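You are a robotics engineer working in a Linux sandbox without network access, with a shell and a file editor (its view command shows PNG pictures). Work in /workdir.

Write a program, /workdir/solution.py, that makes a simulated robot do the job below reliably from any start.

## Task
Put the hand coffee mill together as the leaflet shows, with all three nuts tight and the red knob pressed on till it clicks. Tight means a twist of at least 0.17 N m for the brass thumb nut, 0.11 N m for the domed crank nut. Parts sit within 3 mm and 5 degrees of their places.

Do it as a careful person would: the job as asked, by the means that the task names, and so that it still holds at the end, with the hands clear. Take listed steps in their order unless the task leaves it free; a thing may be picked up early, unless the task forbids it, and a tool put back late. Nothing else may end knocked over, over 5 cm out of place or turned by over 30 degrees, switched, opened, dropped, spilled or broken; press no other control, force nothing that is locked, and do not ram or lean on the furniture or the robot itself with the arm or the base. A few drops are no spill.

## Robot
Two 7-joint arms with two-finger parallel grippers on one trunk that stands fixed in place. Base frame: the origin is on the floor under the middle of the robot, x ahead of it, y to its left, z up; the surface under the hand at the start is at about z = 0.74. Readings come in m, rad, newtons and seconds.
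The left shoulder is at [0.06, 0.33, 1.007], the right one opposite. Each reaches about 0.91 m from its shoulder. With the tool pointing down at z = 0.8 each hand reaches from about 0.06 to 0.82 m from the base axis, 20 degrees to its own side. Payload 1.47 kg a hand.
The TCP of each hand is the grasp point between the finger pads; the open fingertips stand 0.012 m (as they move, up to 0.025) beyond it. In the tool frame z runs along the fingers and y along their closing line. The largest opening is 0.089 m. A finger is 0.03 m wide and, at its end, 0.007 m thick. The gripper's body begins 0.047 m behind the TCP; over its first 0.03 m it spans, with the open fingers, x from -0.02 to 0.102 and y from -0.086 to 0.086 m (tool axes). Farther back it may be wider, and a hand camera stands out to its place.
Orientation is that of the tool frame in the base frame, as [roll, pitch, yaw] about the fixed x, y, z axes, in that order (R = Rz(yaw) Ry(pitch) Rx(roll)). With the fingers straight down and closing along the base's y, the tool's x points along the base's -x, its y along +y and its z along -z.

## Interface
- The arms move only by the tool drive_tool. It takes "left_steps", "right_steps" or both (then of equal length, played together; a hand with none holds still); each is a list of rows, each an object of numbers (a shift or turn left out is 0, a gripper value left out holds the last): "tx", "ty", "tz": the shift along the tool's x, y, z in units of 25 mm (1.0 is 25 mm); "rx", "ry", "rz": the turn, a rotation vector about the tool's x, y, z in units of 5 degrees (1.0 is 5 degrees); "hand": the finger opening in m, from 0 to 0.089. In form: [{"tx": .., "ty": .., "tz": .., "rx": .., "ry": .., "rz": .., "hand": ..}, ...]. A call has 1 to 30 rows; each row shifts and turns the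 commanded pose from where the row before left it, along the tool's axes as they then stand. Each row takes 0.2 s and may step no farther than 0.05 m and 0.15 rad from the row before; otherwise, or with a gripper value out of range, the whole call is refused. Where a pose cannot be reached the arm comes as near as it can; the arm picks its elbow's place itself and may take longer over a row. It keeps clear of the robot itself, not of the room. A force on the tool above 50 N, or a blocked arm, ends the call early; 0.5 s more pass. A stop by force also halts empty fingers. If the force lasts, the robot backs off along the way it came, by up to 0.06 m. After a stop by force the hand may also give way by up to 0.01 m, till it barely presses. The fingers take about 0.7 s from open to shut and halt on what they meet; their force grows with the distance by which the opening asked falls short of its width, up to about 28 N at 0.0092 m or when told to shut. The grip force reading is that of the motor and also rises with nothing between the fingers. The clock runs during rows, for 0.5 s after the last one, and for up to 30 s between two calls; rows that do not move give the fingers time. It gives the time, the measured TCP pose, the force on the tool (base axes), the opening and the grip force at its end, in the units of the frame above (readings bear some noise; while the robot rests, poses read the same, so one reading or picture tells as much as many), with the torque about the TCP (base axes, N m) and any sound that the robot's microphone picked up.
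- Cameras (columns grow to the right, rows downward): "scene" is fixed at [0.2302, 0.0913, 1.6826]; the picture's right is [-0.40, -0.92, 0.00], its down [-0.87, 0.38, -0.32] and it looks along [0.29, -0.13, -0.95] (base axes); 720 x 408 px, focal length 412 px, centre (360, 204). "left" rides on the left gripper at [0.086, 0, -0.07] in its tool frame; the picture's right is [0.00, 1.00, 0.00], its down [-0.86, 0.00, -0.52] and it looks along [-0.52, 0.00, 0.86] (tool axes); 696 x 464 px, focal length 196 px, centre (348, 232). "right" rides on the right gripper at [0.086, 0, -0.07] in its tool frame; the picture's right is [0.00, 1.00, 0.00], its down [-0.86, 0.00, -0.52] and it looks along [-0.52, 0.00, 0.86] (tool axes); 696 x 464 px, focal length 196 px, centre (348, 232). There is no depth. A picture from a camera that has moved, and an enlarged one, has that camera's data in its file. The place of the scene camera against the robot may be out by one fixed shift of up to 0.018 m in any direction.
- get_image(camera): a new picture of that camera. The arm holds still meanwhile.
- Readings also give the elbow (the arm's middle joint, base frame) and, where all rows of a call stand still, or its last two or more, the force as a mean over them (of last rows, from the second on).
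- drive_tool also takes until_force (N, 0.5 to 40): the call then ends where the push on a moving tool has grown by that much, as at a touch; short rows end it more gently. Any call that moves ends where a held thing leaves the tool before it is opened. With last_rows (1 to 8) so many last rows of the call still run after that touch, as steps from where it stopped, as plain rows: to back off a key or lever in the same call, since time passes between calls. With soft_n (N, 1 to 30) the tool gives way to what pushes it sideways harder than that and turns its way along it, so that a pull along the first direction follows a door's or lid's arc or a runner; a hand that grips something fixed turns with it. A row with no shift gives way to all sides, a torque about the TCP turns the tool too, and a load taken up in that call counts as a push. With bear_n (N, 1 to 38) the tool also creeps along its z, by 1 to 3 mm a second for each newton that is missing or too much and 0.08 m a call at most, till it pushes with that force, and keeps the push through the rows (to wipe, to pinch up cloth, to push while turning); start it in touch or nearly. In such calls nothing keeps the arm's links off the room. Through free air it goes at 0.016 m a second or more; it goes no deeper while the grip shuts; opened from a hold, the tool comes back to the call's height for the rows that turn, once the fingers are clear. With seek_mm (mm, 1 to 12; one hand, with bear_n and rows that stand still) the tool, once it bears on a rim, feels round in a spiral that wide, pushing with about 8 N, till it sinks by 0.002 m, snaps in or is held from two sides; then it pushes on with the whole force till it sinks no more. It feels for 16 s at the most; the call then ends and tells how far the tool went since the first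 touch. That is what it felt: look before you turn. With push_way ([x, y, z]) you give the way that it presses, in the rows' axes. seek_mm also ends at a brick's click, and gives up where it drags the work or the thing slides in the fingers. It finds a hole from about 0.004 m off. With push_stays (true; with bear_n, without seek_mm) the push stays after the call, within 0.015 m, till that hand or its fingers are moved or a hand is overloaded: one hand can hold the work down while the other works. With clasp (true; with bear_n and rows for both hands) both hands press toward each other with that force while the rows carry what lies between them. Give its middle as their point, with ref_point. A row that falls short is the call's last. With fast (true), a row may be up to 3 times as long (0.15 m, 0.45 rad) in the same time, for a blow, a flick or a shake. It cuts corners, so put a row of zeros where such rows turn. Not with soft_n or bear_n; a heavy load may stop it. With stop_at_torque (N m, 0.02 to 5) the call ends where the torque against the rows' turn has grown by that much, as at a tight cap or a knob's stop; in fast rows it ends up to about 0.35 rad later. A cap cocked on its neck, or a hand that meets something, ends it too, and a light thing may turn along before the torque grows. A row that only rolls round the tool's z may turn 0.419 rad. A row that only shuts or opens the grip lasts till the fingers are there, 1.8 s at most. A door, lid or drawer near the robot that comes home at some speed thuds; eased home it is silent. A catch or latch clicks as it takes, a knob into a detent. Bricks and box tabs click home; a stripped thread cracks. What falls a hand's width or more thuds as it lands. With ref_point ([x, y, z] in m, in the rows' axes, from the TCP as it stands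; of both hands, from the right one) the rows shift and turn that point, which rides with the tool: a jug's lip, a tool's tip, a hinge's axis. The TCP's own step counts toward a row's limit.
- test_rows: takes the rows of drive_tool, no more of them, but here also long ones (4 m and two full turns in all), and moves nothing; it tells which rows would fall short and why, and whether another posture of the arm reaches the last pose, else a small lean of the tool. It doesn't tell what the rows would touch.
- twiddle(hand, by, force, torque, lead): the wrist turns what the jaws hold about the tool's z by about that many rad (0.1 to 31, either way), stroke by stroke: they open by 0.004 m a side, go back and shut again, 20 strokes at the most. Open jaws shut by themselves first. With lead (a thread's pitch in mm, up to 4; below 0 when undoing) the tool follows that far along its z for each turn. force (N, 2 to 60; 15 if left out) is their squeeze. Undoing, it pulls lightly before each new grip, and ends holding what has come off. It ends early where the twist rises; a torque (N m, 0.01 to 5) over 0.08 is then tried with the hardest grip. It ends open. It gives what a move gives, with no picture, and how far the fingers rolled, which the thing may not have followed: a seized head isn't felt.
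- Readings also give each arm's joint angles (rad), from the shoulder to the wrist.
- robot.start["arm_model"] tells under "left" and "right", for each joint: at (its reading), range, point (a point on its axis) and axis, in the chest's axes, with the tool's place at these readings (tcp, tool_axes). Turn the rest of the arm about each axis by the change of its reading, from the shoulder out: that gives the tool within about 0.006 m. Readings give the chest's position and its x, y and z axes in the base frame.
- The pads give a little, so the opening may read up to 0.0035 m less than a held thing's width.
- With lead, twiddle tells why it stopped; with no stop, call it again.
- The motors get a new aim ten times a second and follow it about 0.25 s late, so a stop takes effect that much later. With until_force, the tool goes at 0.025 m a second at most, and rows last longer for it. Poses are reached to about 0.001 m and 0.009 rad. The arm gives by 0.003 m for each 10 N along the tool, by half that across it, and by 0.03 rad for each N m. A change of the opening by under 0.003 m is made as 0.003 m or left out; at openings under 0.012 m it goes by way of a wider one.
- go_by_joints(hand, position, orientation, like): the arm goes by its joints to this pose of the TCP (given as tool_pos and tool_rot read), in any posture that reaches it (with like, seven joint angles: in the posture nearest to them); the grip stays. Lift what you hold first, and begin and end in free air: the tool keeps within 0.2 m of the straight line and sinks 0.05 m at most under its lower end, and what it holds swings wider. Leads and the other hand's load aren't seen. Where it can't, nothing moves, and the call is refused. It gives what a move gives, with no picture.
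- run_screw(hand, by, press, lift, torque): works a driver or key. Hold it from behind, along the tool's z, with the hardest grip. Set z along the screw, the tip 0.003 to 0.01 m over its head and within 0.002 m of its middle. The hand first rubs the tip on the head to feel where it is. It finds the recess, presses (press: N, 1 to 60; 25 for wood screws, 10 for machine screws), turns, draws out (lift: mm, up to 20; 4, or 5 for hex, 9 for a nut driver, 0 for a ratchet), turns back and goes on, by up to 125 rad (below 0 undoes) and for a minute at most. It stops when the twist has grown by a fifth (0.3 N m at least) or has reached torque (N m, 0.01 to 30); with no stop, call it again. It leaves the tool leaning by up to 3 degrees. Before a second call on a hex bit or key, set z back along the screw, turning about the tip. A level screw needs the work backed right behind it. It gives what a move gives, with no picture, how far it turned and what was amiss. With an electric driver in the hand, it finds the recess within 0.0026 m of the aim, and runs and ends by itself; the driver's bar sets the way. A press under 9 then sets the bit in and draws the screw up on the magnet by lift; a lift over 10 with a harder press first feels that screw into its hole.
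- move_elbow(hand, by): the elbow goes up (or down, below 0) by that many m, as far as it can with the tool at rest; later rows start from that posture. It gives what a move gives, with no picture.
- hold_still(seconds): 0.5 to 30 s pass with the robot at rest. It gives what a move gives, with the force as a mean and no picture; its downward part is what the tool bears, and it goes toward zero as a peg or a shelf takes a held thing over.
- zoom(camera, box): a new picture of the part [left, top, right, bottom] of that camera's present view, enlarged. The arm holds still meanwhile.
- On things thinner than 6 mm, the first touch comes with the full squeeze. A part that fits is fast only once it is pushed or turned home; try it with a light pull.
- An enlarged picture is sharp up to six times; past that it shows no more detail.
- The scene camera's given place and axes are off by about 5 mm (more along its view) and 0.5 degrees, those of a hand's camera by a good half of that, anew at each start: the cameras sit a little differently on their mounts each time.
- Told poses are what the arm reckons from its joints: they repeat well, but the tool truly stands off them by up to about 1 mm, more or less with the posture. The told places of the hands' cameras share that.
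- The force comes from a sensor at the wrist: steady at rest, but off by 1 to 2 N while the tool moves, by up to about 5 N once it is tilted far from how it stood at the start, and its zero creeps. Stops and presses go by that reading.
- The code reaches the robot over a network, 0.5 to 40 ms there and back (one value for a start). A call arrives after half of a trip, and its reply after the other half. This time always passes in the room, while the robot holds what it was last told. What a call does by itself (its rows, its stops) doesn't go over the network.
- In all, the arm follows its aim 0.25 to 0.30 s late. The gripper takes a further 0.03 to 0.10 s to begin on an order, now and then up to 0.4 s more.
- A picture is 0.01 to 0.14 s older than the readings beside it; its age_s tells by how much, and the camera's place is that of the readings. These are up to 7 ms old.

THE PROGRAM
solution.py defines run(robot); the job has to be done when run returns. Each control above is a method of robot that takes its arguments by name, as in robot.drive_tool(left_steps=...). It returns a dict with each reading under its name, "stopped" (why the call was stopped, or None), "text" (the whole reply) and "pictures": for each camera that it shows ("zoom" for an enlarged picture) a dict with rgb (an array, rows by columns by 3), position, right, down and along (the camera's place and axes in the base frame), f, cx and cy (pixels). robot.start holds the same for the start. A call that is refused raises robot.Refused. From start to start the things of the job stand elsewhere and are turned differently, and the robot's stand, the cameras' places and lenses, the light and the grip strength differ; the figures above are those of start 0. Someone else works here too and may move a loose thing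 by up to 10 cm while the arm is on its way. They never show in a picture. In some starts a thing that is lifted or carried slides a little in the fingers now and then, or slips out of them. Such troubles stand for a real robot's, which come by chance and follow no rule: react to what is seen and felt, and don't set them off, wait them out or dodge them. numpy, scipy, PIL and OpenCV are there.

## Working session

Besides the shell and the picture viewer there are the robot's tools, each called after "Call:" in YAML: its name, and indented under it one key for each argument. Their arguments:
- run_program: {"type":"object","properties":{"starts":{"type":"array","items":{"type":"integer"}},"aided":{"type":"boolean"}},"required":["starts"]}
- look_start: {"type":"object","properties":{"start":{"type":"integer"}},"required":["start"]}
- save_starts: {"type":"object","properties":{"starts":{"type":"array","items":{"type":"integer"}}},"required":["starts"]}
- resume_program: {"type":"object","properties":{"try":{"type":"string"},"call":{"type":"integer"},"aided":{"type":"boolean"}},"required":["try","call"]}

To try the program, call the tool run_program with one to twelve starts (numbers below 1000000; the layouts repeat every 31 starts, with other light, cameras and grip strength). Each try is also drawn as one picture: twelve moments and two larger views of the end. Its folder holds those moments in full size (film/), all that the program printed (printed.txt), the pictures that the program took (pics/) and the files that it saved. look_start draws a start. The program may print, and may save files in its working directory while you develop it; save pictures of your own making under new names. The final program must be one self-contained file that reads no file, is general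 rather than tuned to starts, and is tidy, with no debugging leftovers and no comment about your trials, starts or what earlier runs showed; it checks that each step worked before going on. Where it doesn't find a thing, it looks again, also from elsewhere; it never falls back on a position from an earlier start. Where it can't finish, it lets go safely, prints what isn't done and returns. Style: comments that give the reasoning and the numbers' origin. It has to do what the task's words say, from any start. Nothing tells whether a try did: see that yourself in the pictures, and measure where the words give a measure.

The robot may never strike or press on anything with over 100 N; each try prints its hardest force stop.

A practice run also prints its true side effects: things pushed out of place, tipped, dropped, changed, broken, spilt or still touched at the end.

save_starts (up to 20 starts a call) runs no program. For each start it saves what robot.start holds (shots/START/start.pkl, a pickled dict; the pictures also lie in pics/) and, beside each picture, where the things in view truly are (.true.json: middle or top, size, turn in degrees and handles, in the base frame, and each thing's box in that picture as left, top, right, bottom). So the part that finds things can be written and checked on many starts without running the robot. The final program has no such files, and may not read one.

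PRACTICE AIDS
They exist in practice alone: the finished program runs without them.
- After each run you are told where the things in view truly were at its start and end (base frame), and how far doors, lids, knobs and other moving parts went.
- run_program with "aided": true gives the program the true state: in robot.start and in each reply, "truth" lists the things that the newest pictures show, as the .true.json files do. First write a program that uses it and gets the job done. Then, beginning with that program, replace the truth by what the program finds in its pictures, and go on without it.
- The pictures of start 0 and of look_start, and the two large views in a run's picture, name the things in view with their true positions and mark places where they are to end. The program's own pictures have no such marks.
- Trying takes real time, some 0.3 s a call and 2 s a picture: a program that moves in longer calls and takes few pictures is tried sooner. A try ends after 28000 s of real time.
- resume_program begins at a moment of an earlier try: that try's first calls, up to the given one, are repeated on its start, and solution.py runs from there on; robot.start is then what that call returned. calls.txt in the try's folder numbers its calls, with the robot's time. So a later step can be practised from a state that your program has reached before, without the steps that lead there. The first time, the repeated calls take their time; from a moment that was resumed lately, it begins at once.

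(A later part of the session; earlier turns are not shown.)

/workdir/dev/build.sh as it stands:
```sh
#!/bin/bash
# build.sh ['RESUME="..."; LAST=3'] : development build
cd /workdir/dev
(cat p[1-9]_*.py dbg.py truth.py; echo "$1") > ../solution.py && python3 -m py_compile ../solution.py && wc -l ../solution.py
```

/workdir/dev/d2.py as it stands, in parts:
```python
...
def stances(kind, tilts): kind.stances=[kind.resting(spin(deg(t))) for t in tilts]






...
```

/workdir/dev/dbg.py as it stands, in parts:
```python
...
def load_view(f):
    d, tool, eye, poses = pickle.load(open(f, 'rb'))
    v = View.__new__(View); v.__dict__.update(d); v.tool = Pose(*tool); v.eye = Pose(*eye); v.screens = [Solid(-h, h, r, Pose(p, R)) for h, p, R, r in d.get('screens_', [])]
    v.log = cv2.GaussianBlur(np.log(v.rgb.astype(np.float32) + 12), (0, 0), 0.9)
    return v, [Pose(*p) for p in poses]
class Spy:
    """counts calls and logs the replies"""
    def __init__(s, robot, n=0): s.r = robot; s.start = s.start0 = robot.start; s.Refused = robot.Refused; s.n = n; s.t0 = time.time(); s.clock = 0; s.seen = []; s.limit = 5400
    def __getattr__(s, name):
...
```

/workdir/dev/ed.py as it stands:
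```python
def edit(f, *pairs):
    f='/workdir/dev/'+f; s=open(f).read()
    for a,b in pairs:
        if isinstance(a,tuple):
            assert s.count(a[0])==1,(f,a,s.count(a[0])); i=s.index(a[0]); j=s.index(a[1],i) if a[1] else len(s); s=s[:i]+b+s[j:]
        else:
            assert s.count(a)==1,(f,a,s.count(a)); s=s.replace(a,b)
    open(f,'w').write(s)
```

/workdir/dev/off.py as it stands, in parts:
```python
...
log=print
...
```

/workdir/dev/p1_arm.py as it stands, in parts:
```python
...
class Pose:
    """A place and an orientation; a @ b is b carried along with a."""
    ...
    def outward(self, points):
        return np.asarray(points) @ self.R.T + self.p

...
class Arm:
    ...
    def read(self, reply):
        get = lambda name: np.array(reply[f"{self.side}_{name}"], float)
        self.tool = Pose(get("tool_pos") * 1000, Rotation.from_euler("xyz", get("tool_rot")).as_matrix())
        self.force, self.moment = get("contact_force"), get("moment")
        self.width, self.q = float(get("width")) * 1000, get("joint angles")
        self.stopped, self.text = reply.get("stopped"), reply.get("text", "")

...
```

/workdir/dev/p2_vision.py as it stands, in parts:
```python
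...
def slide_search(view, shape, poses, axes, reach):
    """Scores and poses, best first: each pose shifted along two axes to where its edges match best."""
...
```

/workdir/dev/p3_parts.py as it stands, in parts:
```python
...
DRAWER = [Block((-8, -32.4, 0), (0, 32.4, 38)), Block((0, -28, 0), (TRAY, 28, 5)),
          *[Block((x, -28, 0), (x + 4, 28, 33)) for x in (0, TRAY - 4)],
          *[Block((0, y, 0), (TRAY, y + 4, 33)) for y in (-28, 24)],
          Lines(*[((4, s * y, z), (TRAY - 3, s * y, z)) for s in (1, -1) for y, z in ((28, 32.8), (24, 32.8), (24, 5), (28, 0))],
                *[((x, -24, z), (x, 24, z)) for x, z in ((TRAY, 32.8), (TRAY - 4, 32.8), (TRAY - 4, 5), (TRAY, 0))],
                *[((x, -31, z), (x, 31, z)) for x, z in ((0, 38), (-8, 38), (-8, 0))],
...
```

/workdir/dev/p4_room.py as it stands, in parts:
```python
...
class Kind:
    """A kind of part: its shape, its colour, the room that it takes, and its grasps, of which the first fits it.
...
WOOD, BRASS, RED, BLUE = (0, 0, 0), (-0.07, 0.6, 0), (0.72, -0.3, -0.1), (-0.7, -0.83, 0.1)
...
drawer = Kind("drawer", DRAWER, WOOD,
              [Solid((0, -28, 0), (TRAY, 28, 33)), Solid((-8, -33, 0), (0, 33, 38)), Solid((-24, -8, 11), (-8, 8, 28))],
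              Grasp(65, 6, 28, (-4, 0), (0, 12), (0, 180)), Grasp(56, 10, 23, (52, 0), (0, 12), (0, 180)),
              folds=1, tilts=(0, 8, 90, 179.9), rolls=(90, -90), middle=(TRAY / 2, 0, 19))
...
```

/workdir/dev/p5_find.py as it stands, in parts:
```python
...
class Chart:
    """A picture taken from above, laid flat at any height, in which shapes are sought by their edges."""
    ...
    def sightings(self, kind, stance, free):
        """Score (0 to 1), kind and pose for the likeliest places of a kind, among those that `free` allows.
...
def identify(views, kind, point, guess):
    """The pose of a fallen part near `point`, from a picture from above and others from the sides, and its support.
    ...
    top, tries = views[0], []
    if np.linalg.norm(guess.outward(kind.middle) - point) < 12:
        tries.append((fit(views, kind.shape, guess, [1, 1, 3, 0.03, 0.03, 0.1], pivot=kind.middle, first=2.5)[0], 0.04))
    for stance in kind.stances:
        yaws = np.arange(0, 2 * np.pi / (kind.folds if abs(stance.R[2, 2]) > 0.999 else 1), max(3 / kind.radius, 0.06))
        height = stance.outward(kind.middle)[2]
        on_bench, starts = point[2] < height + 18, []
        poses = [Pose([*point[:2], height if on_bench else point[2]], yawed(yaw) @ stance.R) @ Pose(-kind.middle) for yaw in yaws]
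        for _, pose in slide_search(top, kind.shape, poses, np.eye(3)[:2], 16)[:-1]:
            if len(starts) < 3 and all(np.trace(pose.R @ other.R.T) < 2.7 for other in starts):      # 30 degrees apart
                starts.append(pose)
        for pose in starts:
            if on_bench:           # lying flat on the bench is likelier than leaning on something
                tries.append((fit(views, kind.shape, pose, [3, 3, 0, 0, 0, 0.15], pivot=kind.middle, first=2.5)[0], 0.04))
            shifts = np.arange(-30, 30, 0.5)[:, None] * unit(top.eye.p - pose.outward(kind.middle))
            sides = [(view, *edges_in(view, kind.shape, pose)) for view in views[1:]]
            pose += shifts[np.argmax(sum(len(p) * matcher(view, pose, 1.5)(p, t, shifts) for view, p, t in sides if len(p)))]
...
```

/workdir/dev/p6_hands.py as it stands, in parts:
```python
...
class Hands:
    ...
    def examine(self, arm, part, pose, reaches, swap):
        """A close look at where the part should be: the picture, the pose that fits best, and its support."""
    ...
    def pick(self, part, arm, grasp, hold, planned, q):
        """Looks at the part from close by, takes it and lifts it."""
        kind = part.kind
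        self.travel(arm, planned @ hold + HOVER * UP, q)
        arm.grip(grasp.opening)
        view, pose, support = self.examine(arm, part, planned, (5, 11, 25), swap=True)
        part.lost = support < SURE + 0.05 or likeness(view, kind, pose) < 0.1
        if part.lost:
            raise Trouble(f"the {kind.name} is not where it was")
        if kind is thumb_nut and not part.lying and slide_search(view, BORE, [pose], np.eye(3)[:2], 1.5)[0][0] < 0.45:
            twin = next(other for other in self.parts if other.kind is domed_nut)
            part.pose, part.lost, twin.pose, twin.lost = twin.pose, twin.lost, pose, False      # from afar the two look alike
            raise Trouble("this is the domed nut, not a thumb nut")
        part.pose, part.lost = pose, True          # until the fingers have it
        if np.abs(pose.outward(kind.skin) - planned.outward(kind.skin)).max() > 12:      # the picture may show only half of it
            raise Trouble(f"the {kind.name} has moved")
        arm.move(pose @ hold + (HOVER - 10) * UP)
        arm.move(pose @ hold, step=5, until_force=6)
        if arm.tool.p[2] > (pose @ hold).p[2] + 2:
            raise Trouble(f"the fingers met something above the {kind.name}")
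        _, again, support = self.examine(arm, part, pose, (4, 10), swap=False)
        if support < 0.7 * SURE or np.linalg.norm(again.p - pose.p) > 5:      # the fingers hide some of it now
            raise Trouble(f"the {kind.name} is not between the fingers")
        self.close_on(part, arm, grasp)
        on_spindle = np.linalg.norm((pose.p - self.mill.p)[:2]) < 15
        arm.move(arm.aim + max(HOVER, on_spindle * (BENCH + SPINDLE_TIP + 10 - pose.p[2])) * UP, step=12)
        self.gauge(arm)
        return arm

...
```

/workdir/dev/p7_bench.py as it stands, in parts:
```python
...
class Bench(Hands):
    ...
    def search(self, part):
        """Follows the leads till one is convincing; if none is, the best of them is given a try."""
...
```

```bash
cd /workdir/dev; cat > t20.py <<'EOF'
from off import *
import re
from multiprocessing import Pool
old=Kind("drawer",DRAWER,WOOD,drawer.hull,*drawer.grasps,folds=1,tilts=(0,8,90,179.9),rolls=(90,-90))
def one(d):
    t=open(d+'/log.txt').read()
    m=re.search(r'^look (\w+)',t,re.M)
    fs=sorted(glob.glob(d+'/ov/*_survey.pkl')); lk=sorted(glob.glob(d+'/ov/*_look.pkl'))
    if not fs or not m: return
    f=re.search(r'^found drawer \[([^\]]*)\]',t,re.M)
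    ref=np.array(f.group(1).split(),float); out=[]
    for k in (old,drawer):
        s=[]
        for f in fs[:4]:
            v,_=load_view(f); s+=Chart(v).sightings(k,k.stances[0],lambda p: np.linalg.norm((p-ref)[:2])<80)
        s.sort(key=lambda e:-e[0])
        out.append(' '.join('%.2f%s'%(a,'+' if np.linalg.norm(p.p-ref)<15 else '-') for a,_,p in s[:5]))
    return d[14:],*out
ds=[d for d in sorted(glob.glob('/workdir/runs/0[45][0-9]_*')) if glob.glob(d+'/ov/*_survey.pkl') and d[14:17]>='043']
for r in Pool(2).imap(one,ds):
    if r: print('%-14s %-32s | %s'%r,flush=True)
EOF
time python3 t20.py
```

```text
043_start62    0.68+ 0.58- 0.54- 0.53+ 0.34-    | 0.68+ 0.58- 0.57+ 0.40+ 0.39-
043_start63    0.69+ 0.61+ 0.54- 0.48-          | 0.68+ 0.63+
043_start64    0.61+ 0.54- 0.19-                | 0.61+ 0.57- 0.26-
043_start65    0.58+ 0.37- 0.23- 0.20- 0.18-    | 0.51+ 0.39- 0.24- 0.22- 0.21-
043_start66    0.69+ 0.57- 0.42+ 0.38+ 0.15-    | 0.68+ 0.34- 0.25- 0.23- 0.20-
043_start68    0.73+ 0.64+ 0.64+ 0.61- 0.59+    | 0.64+ 0.64+ 0.59- 0.43-
043_start70    0.59+ 0.46-                      | 0.76+
043_start72    0.70+ 0.61- 0.37-                | 0.57+ 0.39- 0.37-
046_start100   0.67+ 0.58- 0.52+ 0.42-          | 0.67+ 0.59- 0.52+ 0.37- 0.33-
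046_start102   0.58+ 0.57- 0.55- 0.51- 0.29-    | 0.70+ 0.59+
046_start108   0.65+ 0.61- 0.50- 0.38+ 0.26-    | 0.61- 0.51- 0.26- 0.24- 0.17-
046_start93    0.63+ 0.58- 0.52+ 0.49- 0.45-    | 0.66+ 0.61+ 0.58- 0.39- 0.31+
046_start94    0.70+ 0.67+ 0.58- 0.56-          | 0.72+ 0.66+ 0.57-
046_start97    0.66+ 0.56- 0.42+ 0.29+          | 0.66+ 0.32- 0.26- 0.21- 0.19-
046_start98    0.66+ 0.65+ 0.52- 0.51- 0.47-    | 0.67+ 0.65+ 0.53+ 0.39- 0.32-
048_start102   0.70+ 0.57+ 0.51- 0.42- 0.21-    | 0.69+ 0.63+
048_start104   0.73+ 0.70+ 0.61- 0.58-          | 0.74+ 0.70+ 0.13-
048_start108   0.67+ 0.58- 0.45- 0.41+ 0.29-    | 0.65+ 0.59+ 0.27- 0.26- 0.18-
048_start93    0.63+ 0.55+ 0.55- 0.51- 0.44-    | 0.63+ 0.54+ 0.35- 0.29+ 0.28-
048_start94    0.69+ 0.62+ 0.56- 0.55-          | 0.71+ 0.64+ 0.56-
048_start95    0.61+ 0.53- 0.46- 0.25- 0.25-    | 0.66+ 0.45+ 0.27- 0.16- 0.14-
048_start96    0.60+ 0.51- 0.23- 0.18- 0.12-    | 0.60+ 0.25- 0.22- 0.21- 0.20-
048_start97    0.70+ 0.53- 0.43+ 0.39+ 0.08-    | 0.69+ 0.32- 0.27- 0.18- 0.16-
049_start104   0.70+ 0.69+ 0.62- 0.57-          | 0.72+ 0.71+ 0.12-
049_start124   0.67+ 0.65+ 0.58- 0.52- 0.35-    | 0.69+ 0.67+ 0.58- 0.44- 0.30-
049_start125   0.62+ 0.62+ 0.52- 0.47-          | 0.64+ 0.60+ 0.55-
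049_start126   0.58+ 0.46- 0.44+ 0.43- 0.33+    | 0.58+ 0.45- 0.33- 0.27- 0.19-
049_start127   0.68+ 0.57- 0.35+ 0.29- 0.24-    | 0.69+ 0.57- 0.30- 0.23- 0.21-
049_start128   0.67+ 0.56- 0.43+ 0.28- 0.22-    | 0.67+ 0.31- 0.28- 0.24+ 0.23-
049_start130   0.67+ 0.62+ 0.58- 0.56+ 0.53-    | 0.66+ 0.62+ 0.57- 0.53+ 0.36-
049_start132   0.74+ 0.54-                      | 0.74+
051_start155   0.64+ 0.55- 0.55- 0.52+ 0.31-    | 0.66+ 0.56- 0.54- 0.32- 0.27-
051_start156   0.70+ 0.65+ 0.56- 0.49-          | 0.71+ 0.66+
051_start157   0.61+ 0.49- 0.28+ 0.14-          | 0.71+ 0.65- 0.26- 0.26- 0.20-
051_start158   0.63+ 0.50- 0.39+ 0.18-          | 0.63+ 0.27- 0.24- 0.20- 0.19-
051_start159   0.62+ 0.54- 0.31- 0.22- 0.20-    | 0.64+ 0.26+ 0.23- 0.23- 0.22-
051_start160   0.68+ 0.61+ 0.58- 0.53- 0.32-    | 0.70+ 0.59+ 0.53- 0.49- 0.37-
051_start162   0.64+ 0.52- 0.40+ 0.26-          | 0.65+ 0.43+ 0.27- 0.08-
051_start164   0.67+ 0.60+ 0.58- 0.51- 0.33-    | 0.69+ 0.57+ 0.48- 0.27- 0.20-
051_start165   0.74+ 0.53-                      | 0.75+
051_start166   0.67+ 0.64+ 0.55- 0.50-          | 0.63+ 0.63+
052_start187   0.63+ 0.55- 0.49+ 0.47-          | 0.67+ 0.64+
052_start189   0.62+ 0.51- 0.23- 0.23- 0.21-    | 0.59+ 0.52- 0.27- 0.26- 0.25-
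052_start191   0.57+ 0.54+ 0.53+ 0.51- 0.30-    | 0.72+ 0.51- 0.48- 0.43- 0.29+
052_start193   0.62+ 0.60+ 0.57- 0.42- 0.38-    | 0.62+ 0.59+ 0.43- 0.36-
052_start194   0.65+ 0.46-                      | 0.74+
052_start195   0.73+ 0.71+ 0.57- 0.49- 0.32-    | 0.73+ 0.50+ 0.19-
052_start196   0.73+ 0.59-                      | 0.73+
052_start197   0.73+ 0.61- 0.60+ 0.59-          | 0.76+ 0.65+
052_start198   0.66+ 0.59+ 0.48- 0.41- 0.37-    | 0.66+ 0.60+ 0.41- 0.38- 0.36+
052_start199   0.61+ 0.52-                      | 0.67+ 0.19- 0.15-
052_start200   0.67+ 0.56- 0.44- 0.35+ 0.32-    | 0.67+ 0.51+ 0.44- 0.37- 0.36-
052_start201   0.76+ 0.58- 0.52- 0.45+ 0.28-    | 0.76+ 0.52+ 0.26- 0.25-
real	2m11.234s
user	4m16.909s
sys	0m0.927s
```

```bash
cd /workdir; cp dev/old/v052/p4_room.py dev/; cat > /tmp/e.py <<'EOF'
from ed import edit
edit('p5_find.py',
 ('''        for _, pose in slide_search(top, kind.shape, poses, np.eye(3)[:2], 16)[:-1]:''',
  '''        reach = 30 if kind is drawer else 16       # with its ends mistaken, the drawer's middle is 24 mm off
        for _, pose in slide_search(top, kind.shape, poses, np.eye(3)[:2], reach)[:-1]:'''))
edit('p6_hands.py',
 ('''        view, pose, support = self.examine(arm, part, planned, (5, 11, 25), swap=True)''',
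  '''        # The drawer's ends are not judged from here, as the hand may hide one of them.
        view, pose, support = self.examine(arm, part, planned, (5, 11, 25), swap=kind is not drawer)'''))
EOF
PYTHONPATH=dev python3 /tmp/e.py
cd dev; cat > t19.py <<'EOF'
from off import *
import re
from multiprocessing import Pool
def one(a):
    run,ns,pt=a
    vs=[load_view(f)[0] for f in ns]
    p,s=identify(vs,drawer,np.array(pt,float),Pose([0,0,0])); return run,np.round(pt),p.outward(drawer.middle).round(),round(np.degrees(p.yaw)),round(np.degrees(p.tilt)),round(s,2)
jobs=[]
for d in sorted(glob.glob('/workdir/runs/0[45][0-9]_*')):
    if not os.path.exists(d+'/log.txt'): continue
    L=re.findall(r'^inspect (\w+(?: \w+)?) \[([^\]]*)\] tilt (\d+) sup ([\d.]+)',open(d+'/log.txt').read(),re.M)
    fs=sorted(glob.glob(d+'/ov/*_insp.pkl'))
    if len(fs)!=3*len(L): continue
    for i,(k,p,t,s) in enumerate(L):
        if k=='drawer' and float(s)>0.5: jobs.append((d[14:]+' tilt '+t+' sup '+s,fs[3*i:3*i+3],np.array(p.split(),float)))
print(len(jobs))
for r in Pool(2).imap(one,jobs): print(*r,flush=True)
EOF
time python3 t19.py | grep -v ^identify
```

```text
Still running in the background as job /tmp/bash_jobs.1000/3250034413a5 (pid 14077).
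```

```bash
sleep 30; cat /tmp/bash_jobs.1000/3250034413a5/stdout; ps aux | grep t19 | head
```

```text
agent    14255  0.0  0.0   4320  2668 ?        S    08:34   0:00 grep t19
```

```bash
sleep 45; cat /tmp/bash_jobs.1000/3250034413a5/stdout; ps aux | grep t19 | head -3
```

```text
17
046_start98 tilt 0 sup 0.79 [562. 103. 759.] [562. 103. 759.] 3 0 0.79
049_start125 tilt 9 sup 0.81 [597. -82. 765.] [597. -82. 765.] 68 9 0.81
049_start130 tilt 0 sup 0.79 [586.  61. 759.] [586.  61. 759.] -10 0 0.78
051_start155 tilt 0 sup 0.82 [555. 121. 759.] [555. 121. 759.] -11 0 0.82
051_start157 tilt 0 sup 0.86 [451. 120. 759.] [451. 120. 759.] 62 0 0.86
051_start157 tilt 0 sup 0.86 [449. 117. 759.] [449. 117. 759.] 62 0 0.86
051_start157 tilt 169 sup 0.72 [ 712. -185.  765.] [ 712. -185.  765.] 56 169 0.73
051_start157 tilt 0 sup 0.90 [527.  66. 759.] [527.  66. 759.] 93 0 0.9
051_start157 tilt 90 sup 0.60 [531. -41. 772.] [531. -41. 772.] 87 90 0.6
051_start157 tilt 90 sup 0.63 [550. -85. 772.] [550. -85. 772.] 87 90 0.63
051_start157 tilt 90 sup 0.62 [520. -52. 771.] [520. -52. 771.] 94 90 0.63
051_start157 tilt 15 sup 0.87 [562. -51. 767.] [562. -51. 767.] 96 15 0.86
051_start157 tilt 0 sup 0.88 [539. -19. 759.] [539. -19. 759.] 85 0 0.88
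051_start157 tilt 0 sup 0.89 [540.   4. 759.] [540.   4. 759.] 86 0 0.89
052_start198 tilt 0 sup 0.67 [687. 176. 759.] [665. 172. 759.] 11 0 0.71
052_start198 tilt 0 sup 0.64 [ 369. -113.  763.] [ 369. -113.  763.] -180 0 0.63
052_start198 tilt 0 sup 0.57 [ 378. -115.  759.] [ 377. -113.  759.] 180 0 0.54
agent    14277  0.0  0.0   4320  2664 ?        S    08:35   0:00 grep t19
```

```bash
cd /workdir; sed -i 's/s.limit = 5400/s.limit = 7200/' dev/dbg.py; cat dev/truth.py | head -60; dev/build.sh
```

```text
NAMES = {'grounds drawer': drawer, 'ring burr': ring, 'burr spindle': spindle, 'bean hopper': hopper, 'white bearing bush': bush, 'wooden hopper cover': cover,
         'brass spacer collar': collar, 'crank arm': crank, 'brass thumb nut': thumb_nut, 'domed crank nut': domed_nut, 'red crank knob': knob}
KINDS = {k.name: k for k in NAMES.values()}
def true_part(t):
    k = NAMES[t['name']]; c = np.array(t['centre']) * 1000; yaw = deg(t['yaw'])
    if k is drawer: yaw += np.pi / 2; return Part(k, Pose([*(c - 32.5 * heading(yaw))[:2], BENCH], yawed(yaw)))
    if k is crank: return Part(k, Pose([*(c - 38.55 * heading(yaw))[:2], BENCH], yawed(yaw)))
    if k is hopper: yaw += np.pi / 4
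    if k is knob: return Part(k, Pose(c + 19 * heading(yaw), yawed(yaw) @ spin([0, -np.pi / 2, 0])))
    return Part(k, Pose([c[0], c[1], BENCH + 12 * (k is spindle)], yawed(yaw)))
def from_truth(job, things):
    job.parts = [true_part(t) for t in things if t['name'] in NAMES]
    b = [t for t in things if t['name'] == 'coffee mill box'][0]
    job.mill = Pose([b['centre'][0] * 1000 + 10, b['centre'][1] * 1000, BENCH])
KINDS[rest.name] = rest
def save(job, step):
    P = lambda p: p and (p.p, p.R)
    ix = lambda a: a and job.arms.index(a)
    d = dict(n=job.robot.n, step=step, start={k: v for k, v in job.robot.start0.items() if k != 'pictures'}, mill=P(job.mill), room=P(job.room),
             parts=[(p.kind.name, P(p.pose), P(p.seat), p.lost) for p in job.parts], busy=ix(job.busy), helper=ix(job.helper),
             arms=[(P(a.camera), a.load and job.parts.index(a.load), P(a.held), P(a.aim), a.wood) for a in job.arms])
    pickle.dump(d, open(f'state_{job.robot.n}.pkl', 'wb')); log('==', job.steps()[step][0], 'call', job.robot.n, 'clock', job.robot.clock, 'real %.0f cpu %.0f' % (time.time() - job.robot.t0, time.process_time()))
    if LAST is not None and step > LAST: raise SystemExit
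def restore(cls, robot, f, now=None):
    d = pickle.load(open(f, 'rb')); P = lambda p: p and Pose(*p)
    spy = Spy(robot, d['n']); now = robot.start; spy.start = spy.start0 = d['start']
    job = cls(spy); job.mill = P(d['mill']); job.room = P(d['room'])
    for name, pose, fitted, lost in d['parts']:
        job.parts.append(Part(KINDS[name], P(pose), lost)); job.parts[-1].seat = P(fitted)
    job.helper = None if d.get('helper') is None else job.arms[d['helper']]
    job.busy = None if d['busy'] is None else job.arms[d['busy']]
    for a, (cam, load, held, aim, wood) in zip(job.arms, d['arms']):
        a.camera = P(cam); a.load = None if load is None else job.parts[load]; a.held = P(held); a.read(now); a.aim = P(aim); a.wood = wood
    return job, d['step']
RESUME = LAST = None
def begin(robot):
    if RESUME:
        import glob
        # several states may be given: the one whose arms stand as the robot's do is taken
        here = np.r_[robot.start['left_tool_pos'], robot.start['right_tool_pos']] * 1000
        fs = [f for r in RESUME.split() for f in glob.glob('/workdir/runs/' + r)]
        f = min(fs, key=lambda f: np.abs(np.concatenate([a[3][0] for a in pickle.load(open(f, 'rb'))['arms']]) - here).sum())
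        return restore(Job, robot, f)
    return Job(Spy(robot)), 0
2223 ../solution.py
```

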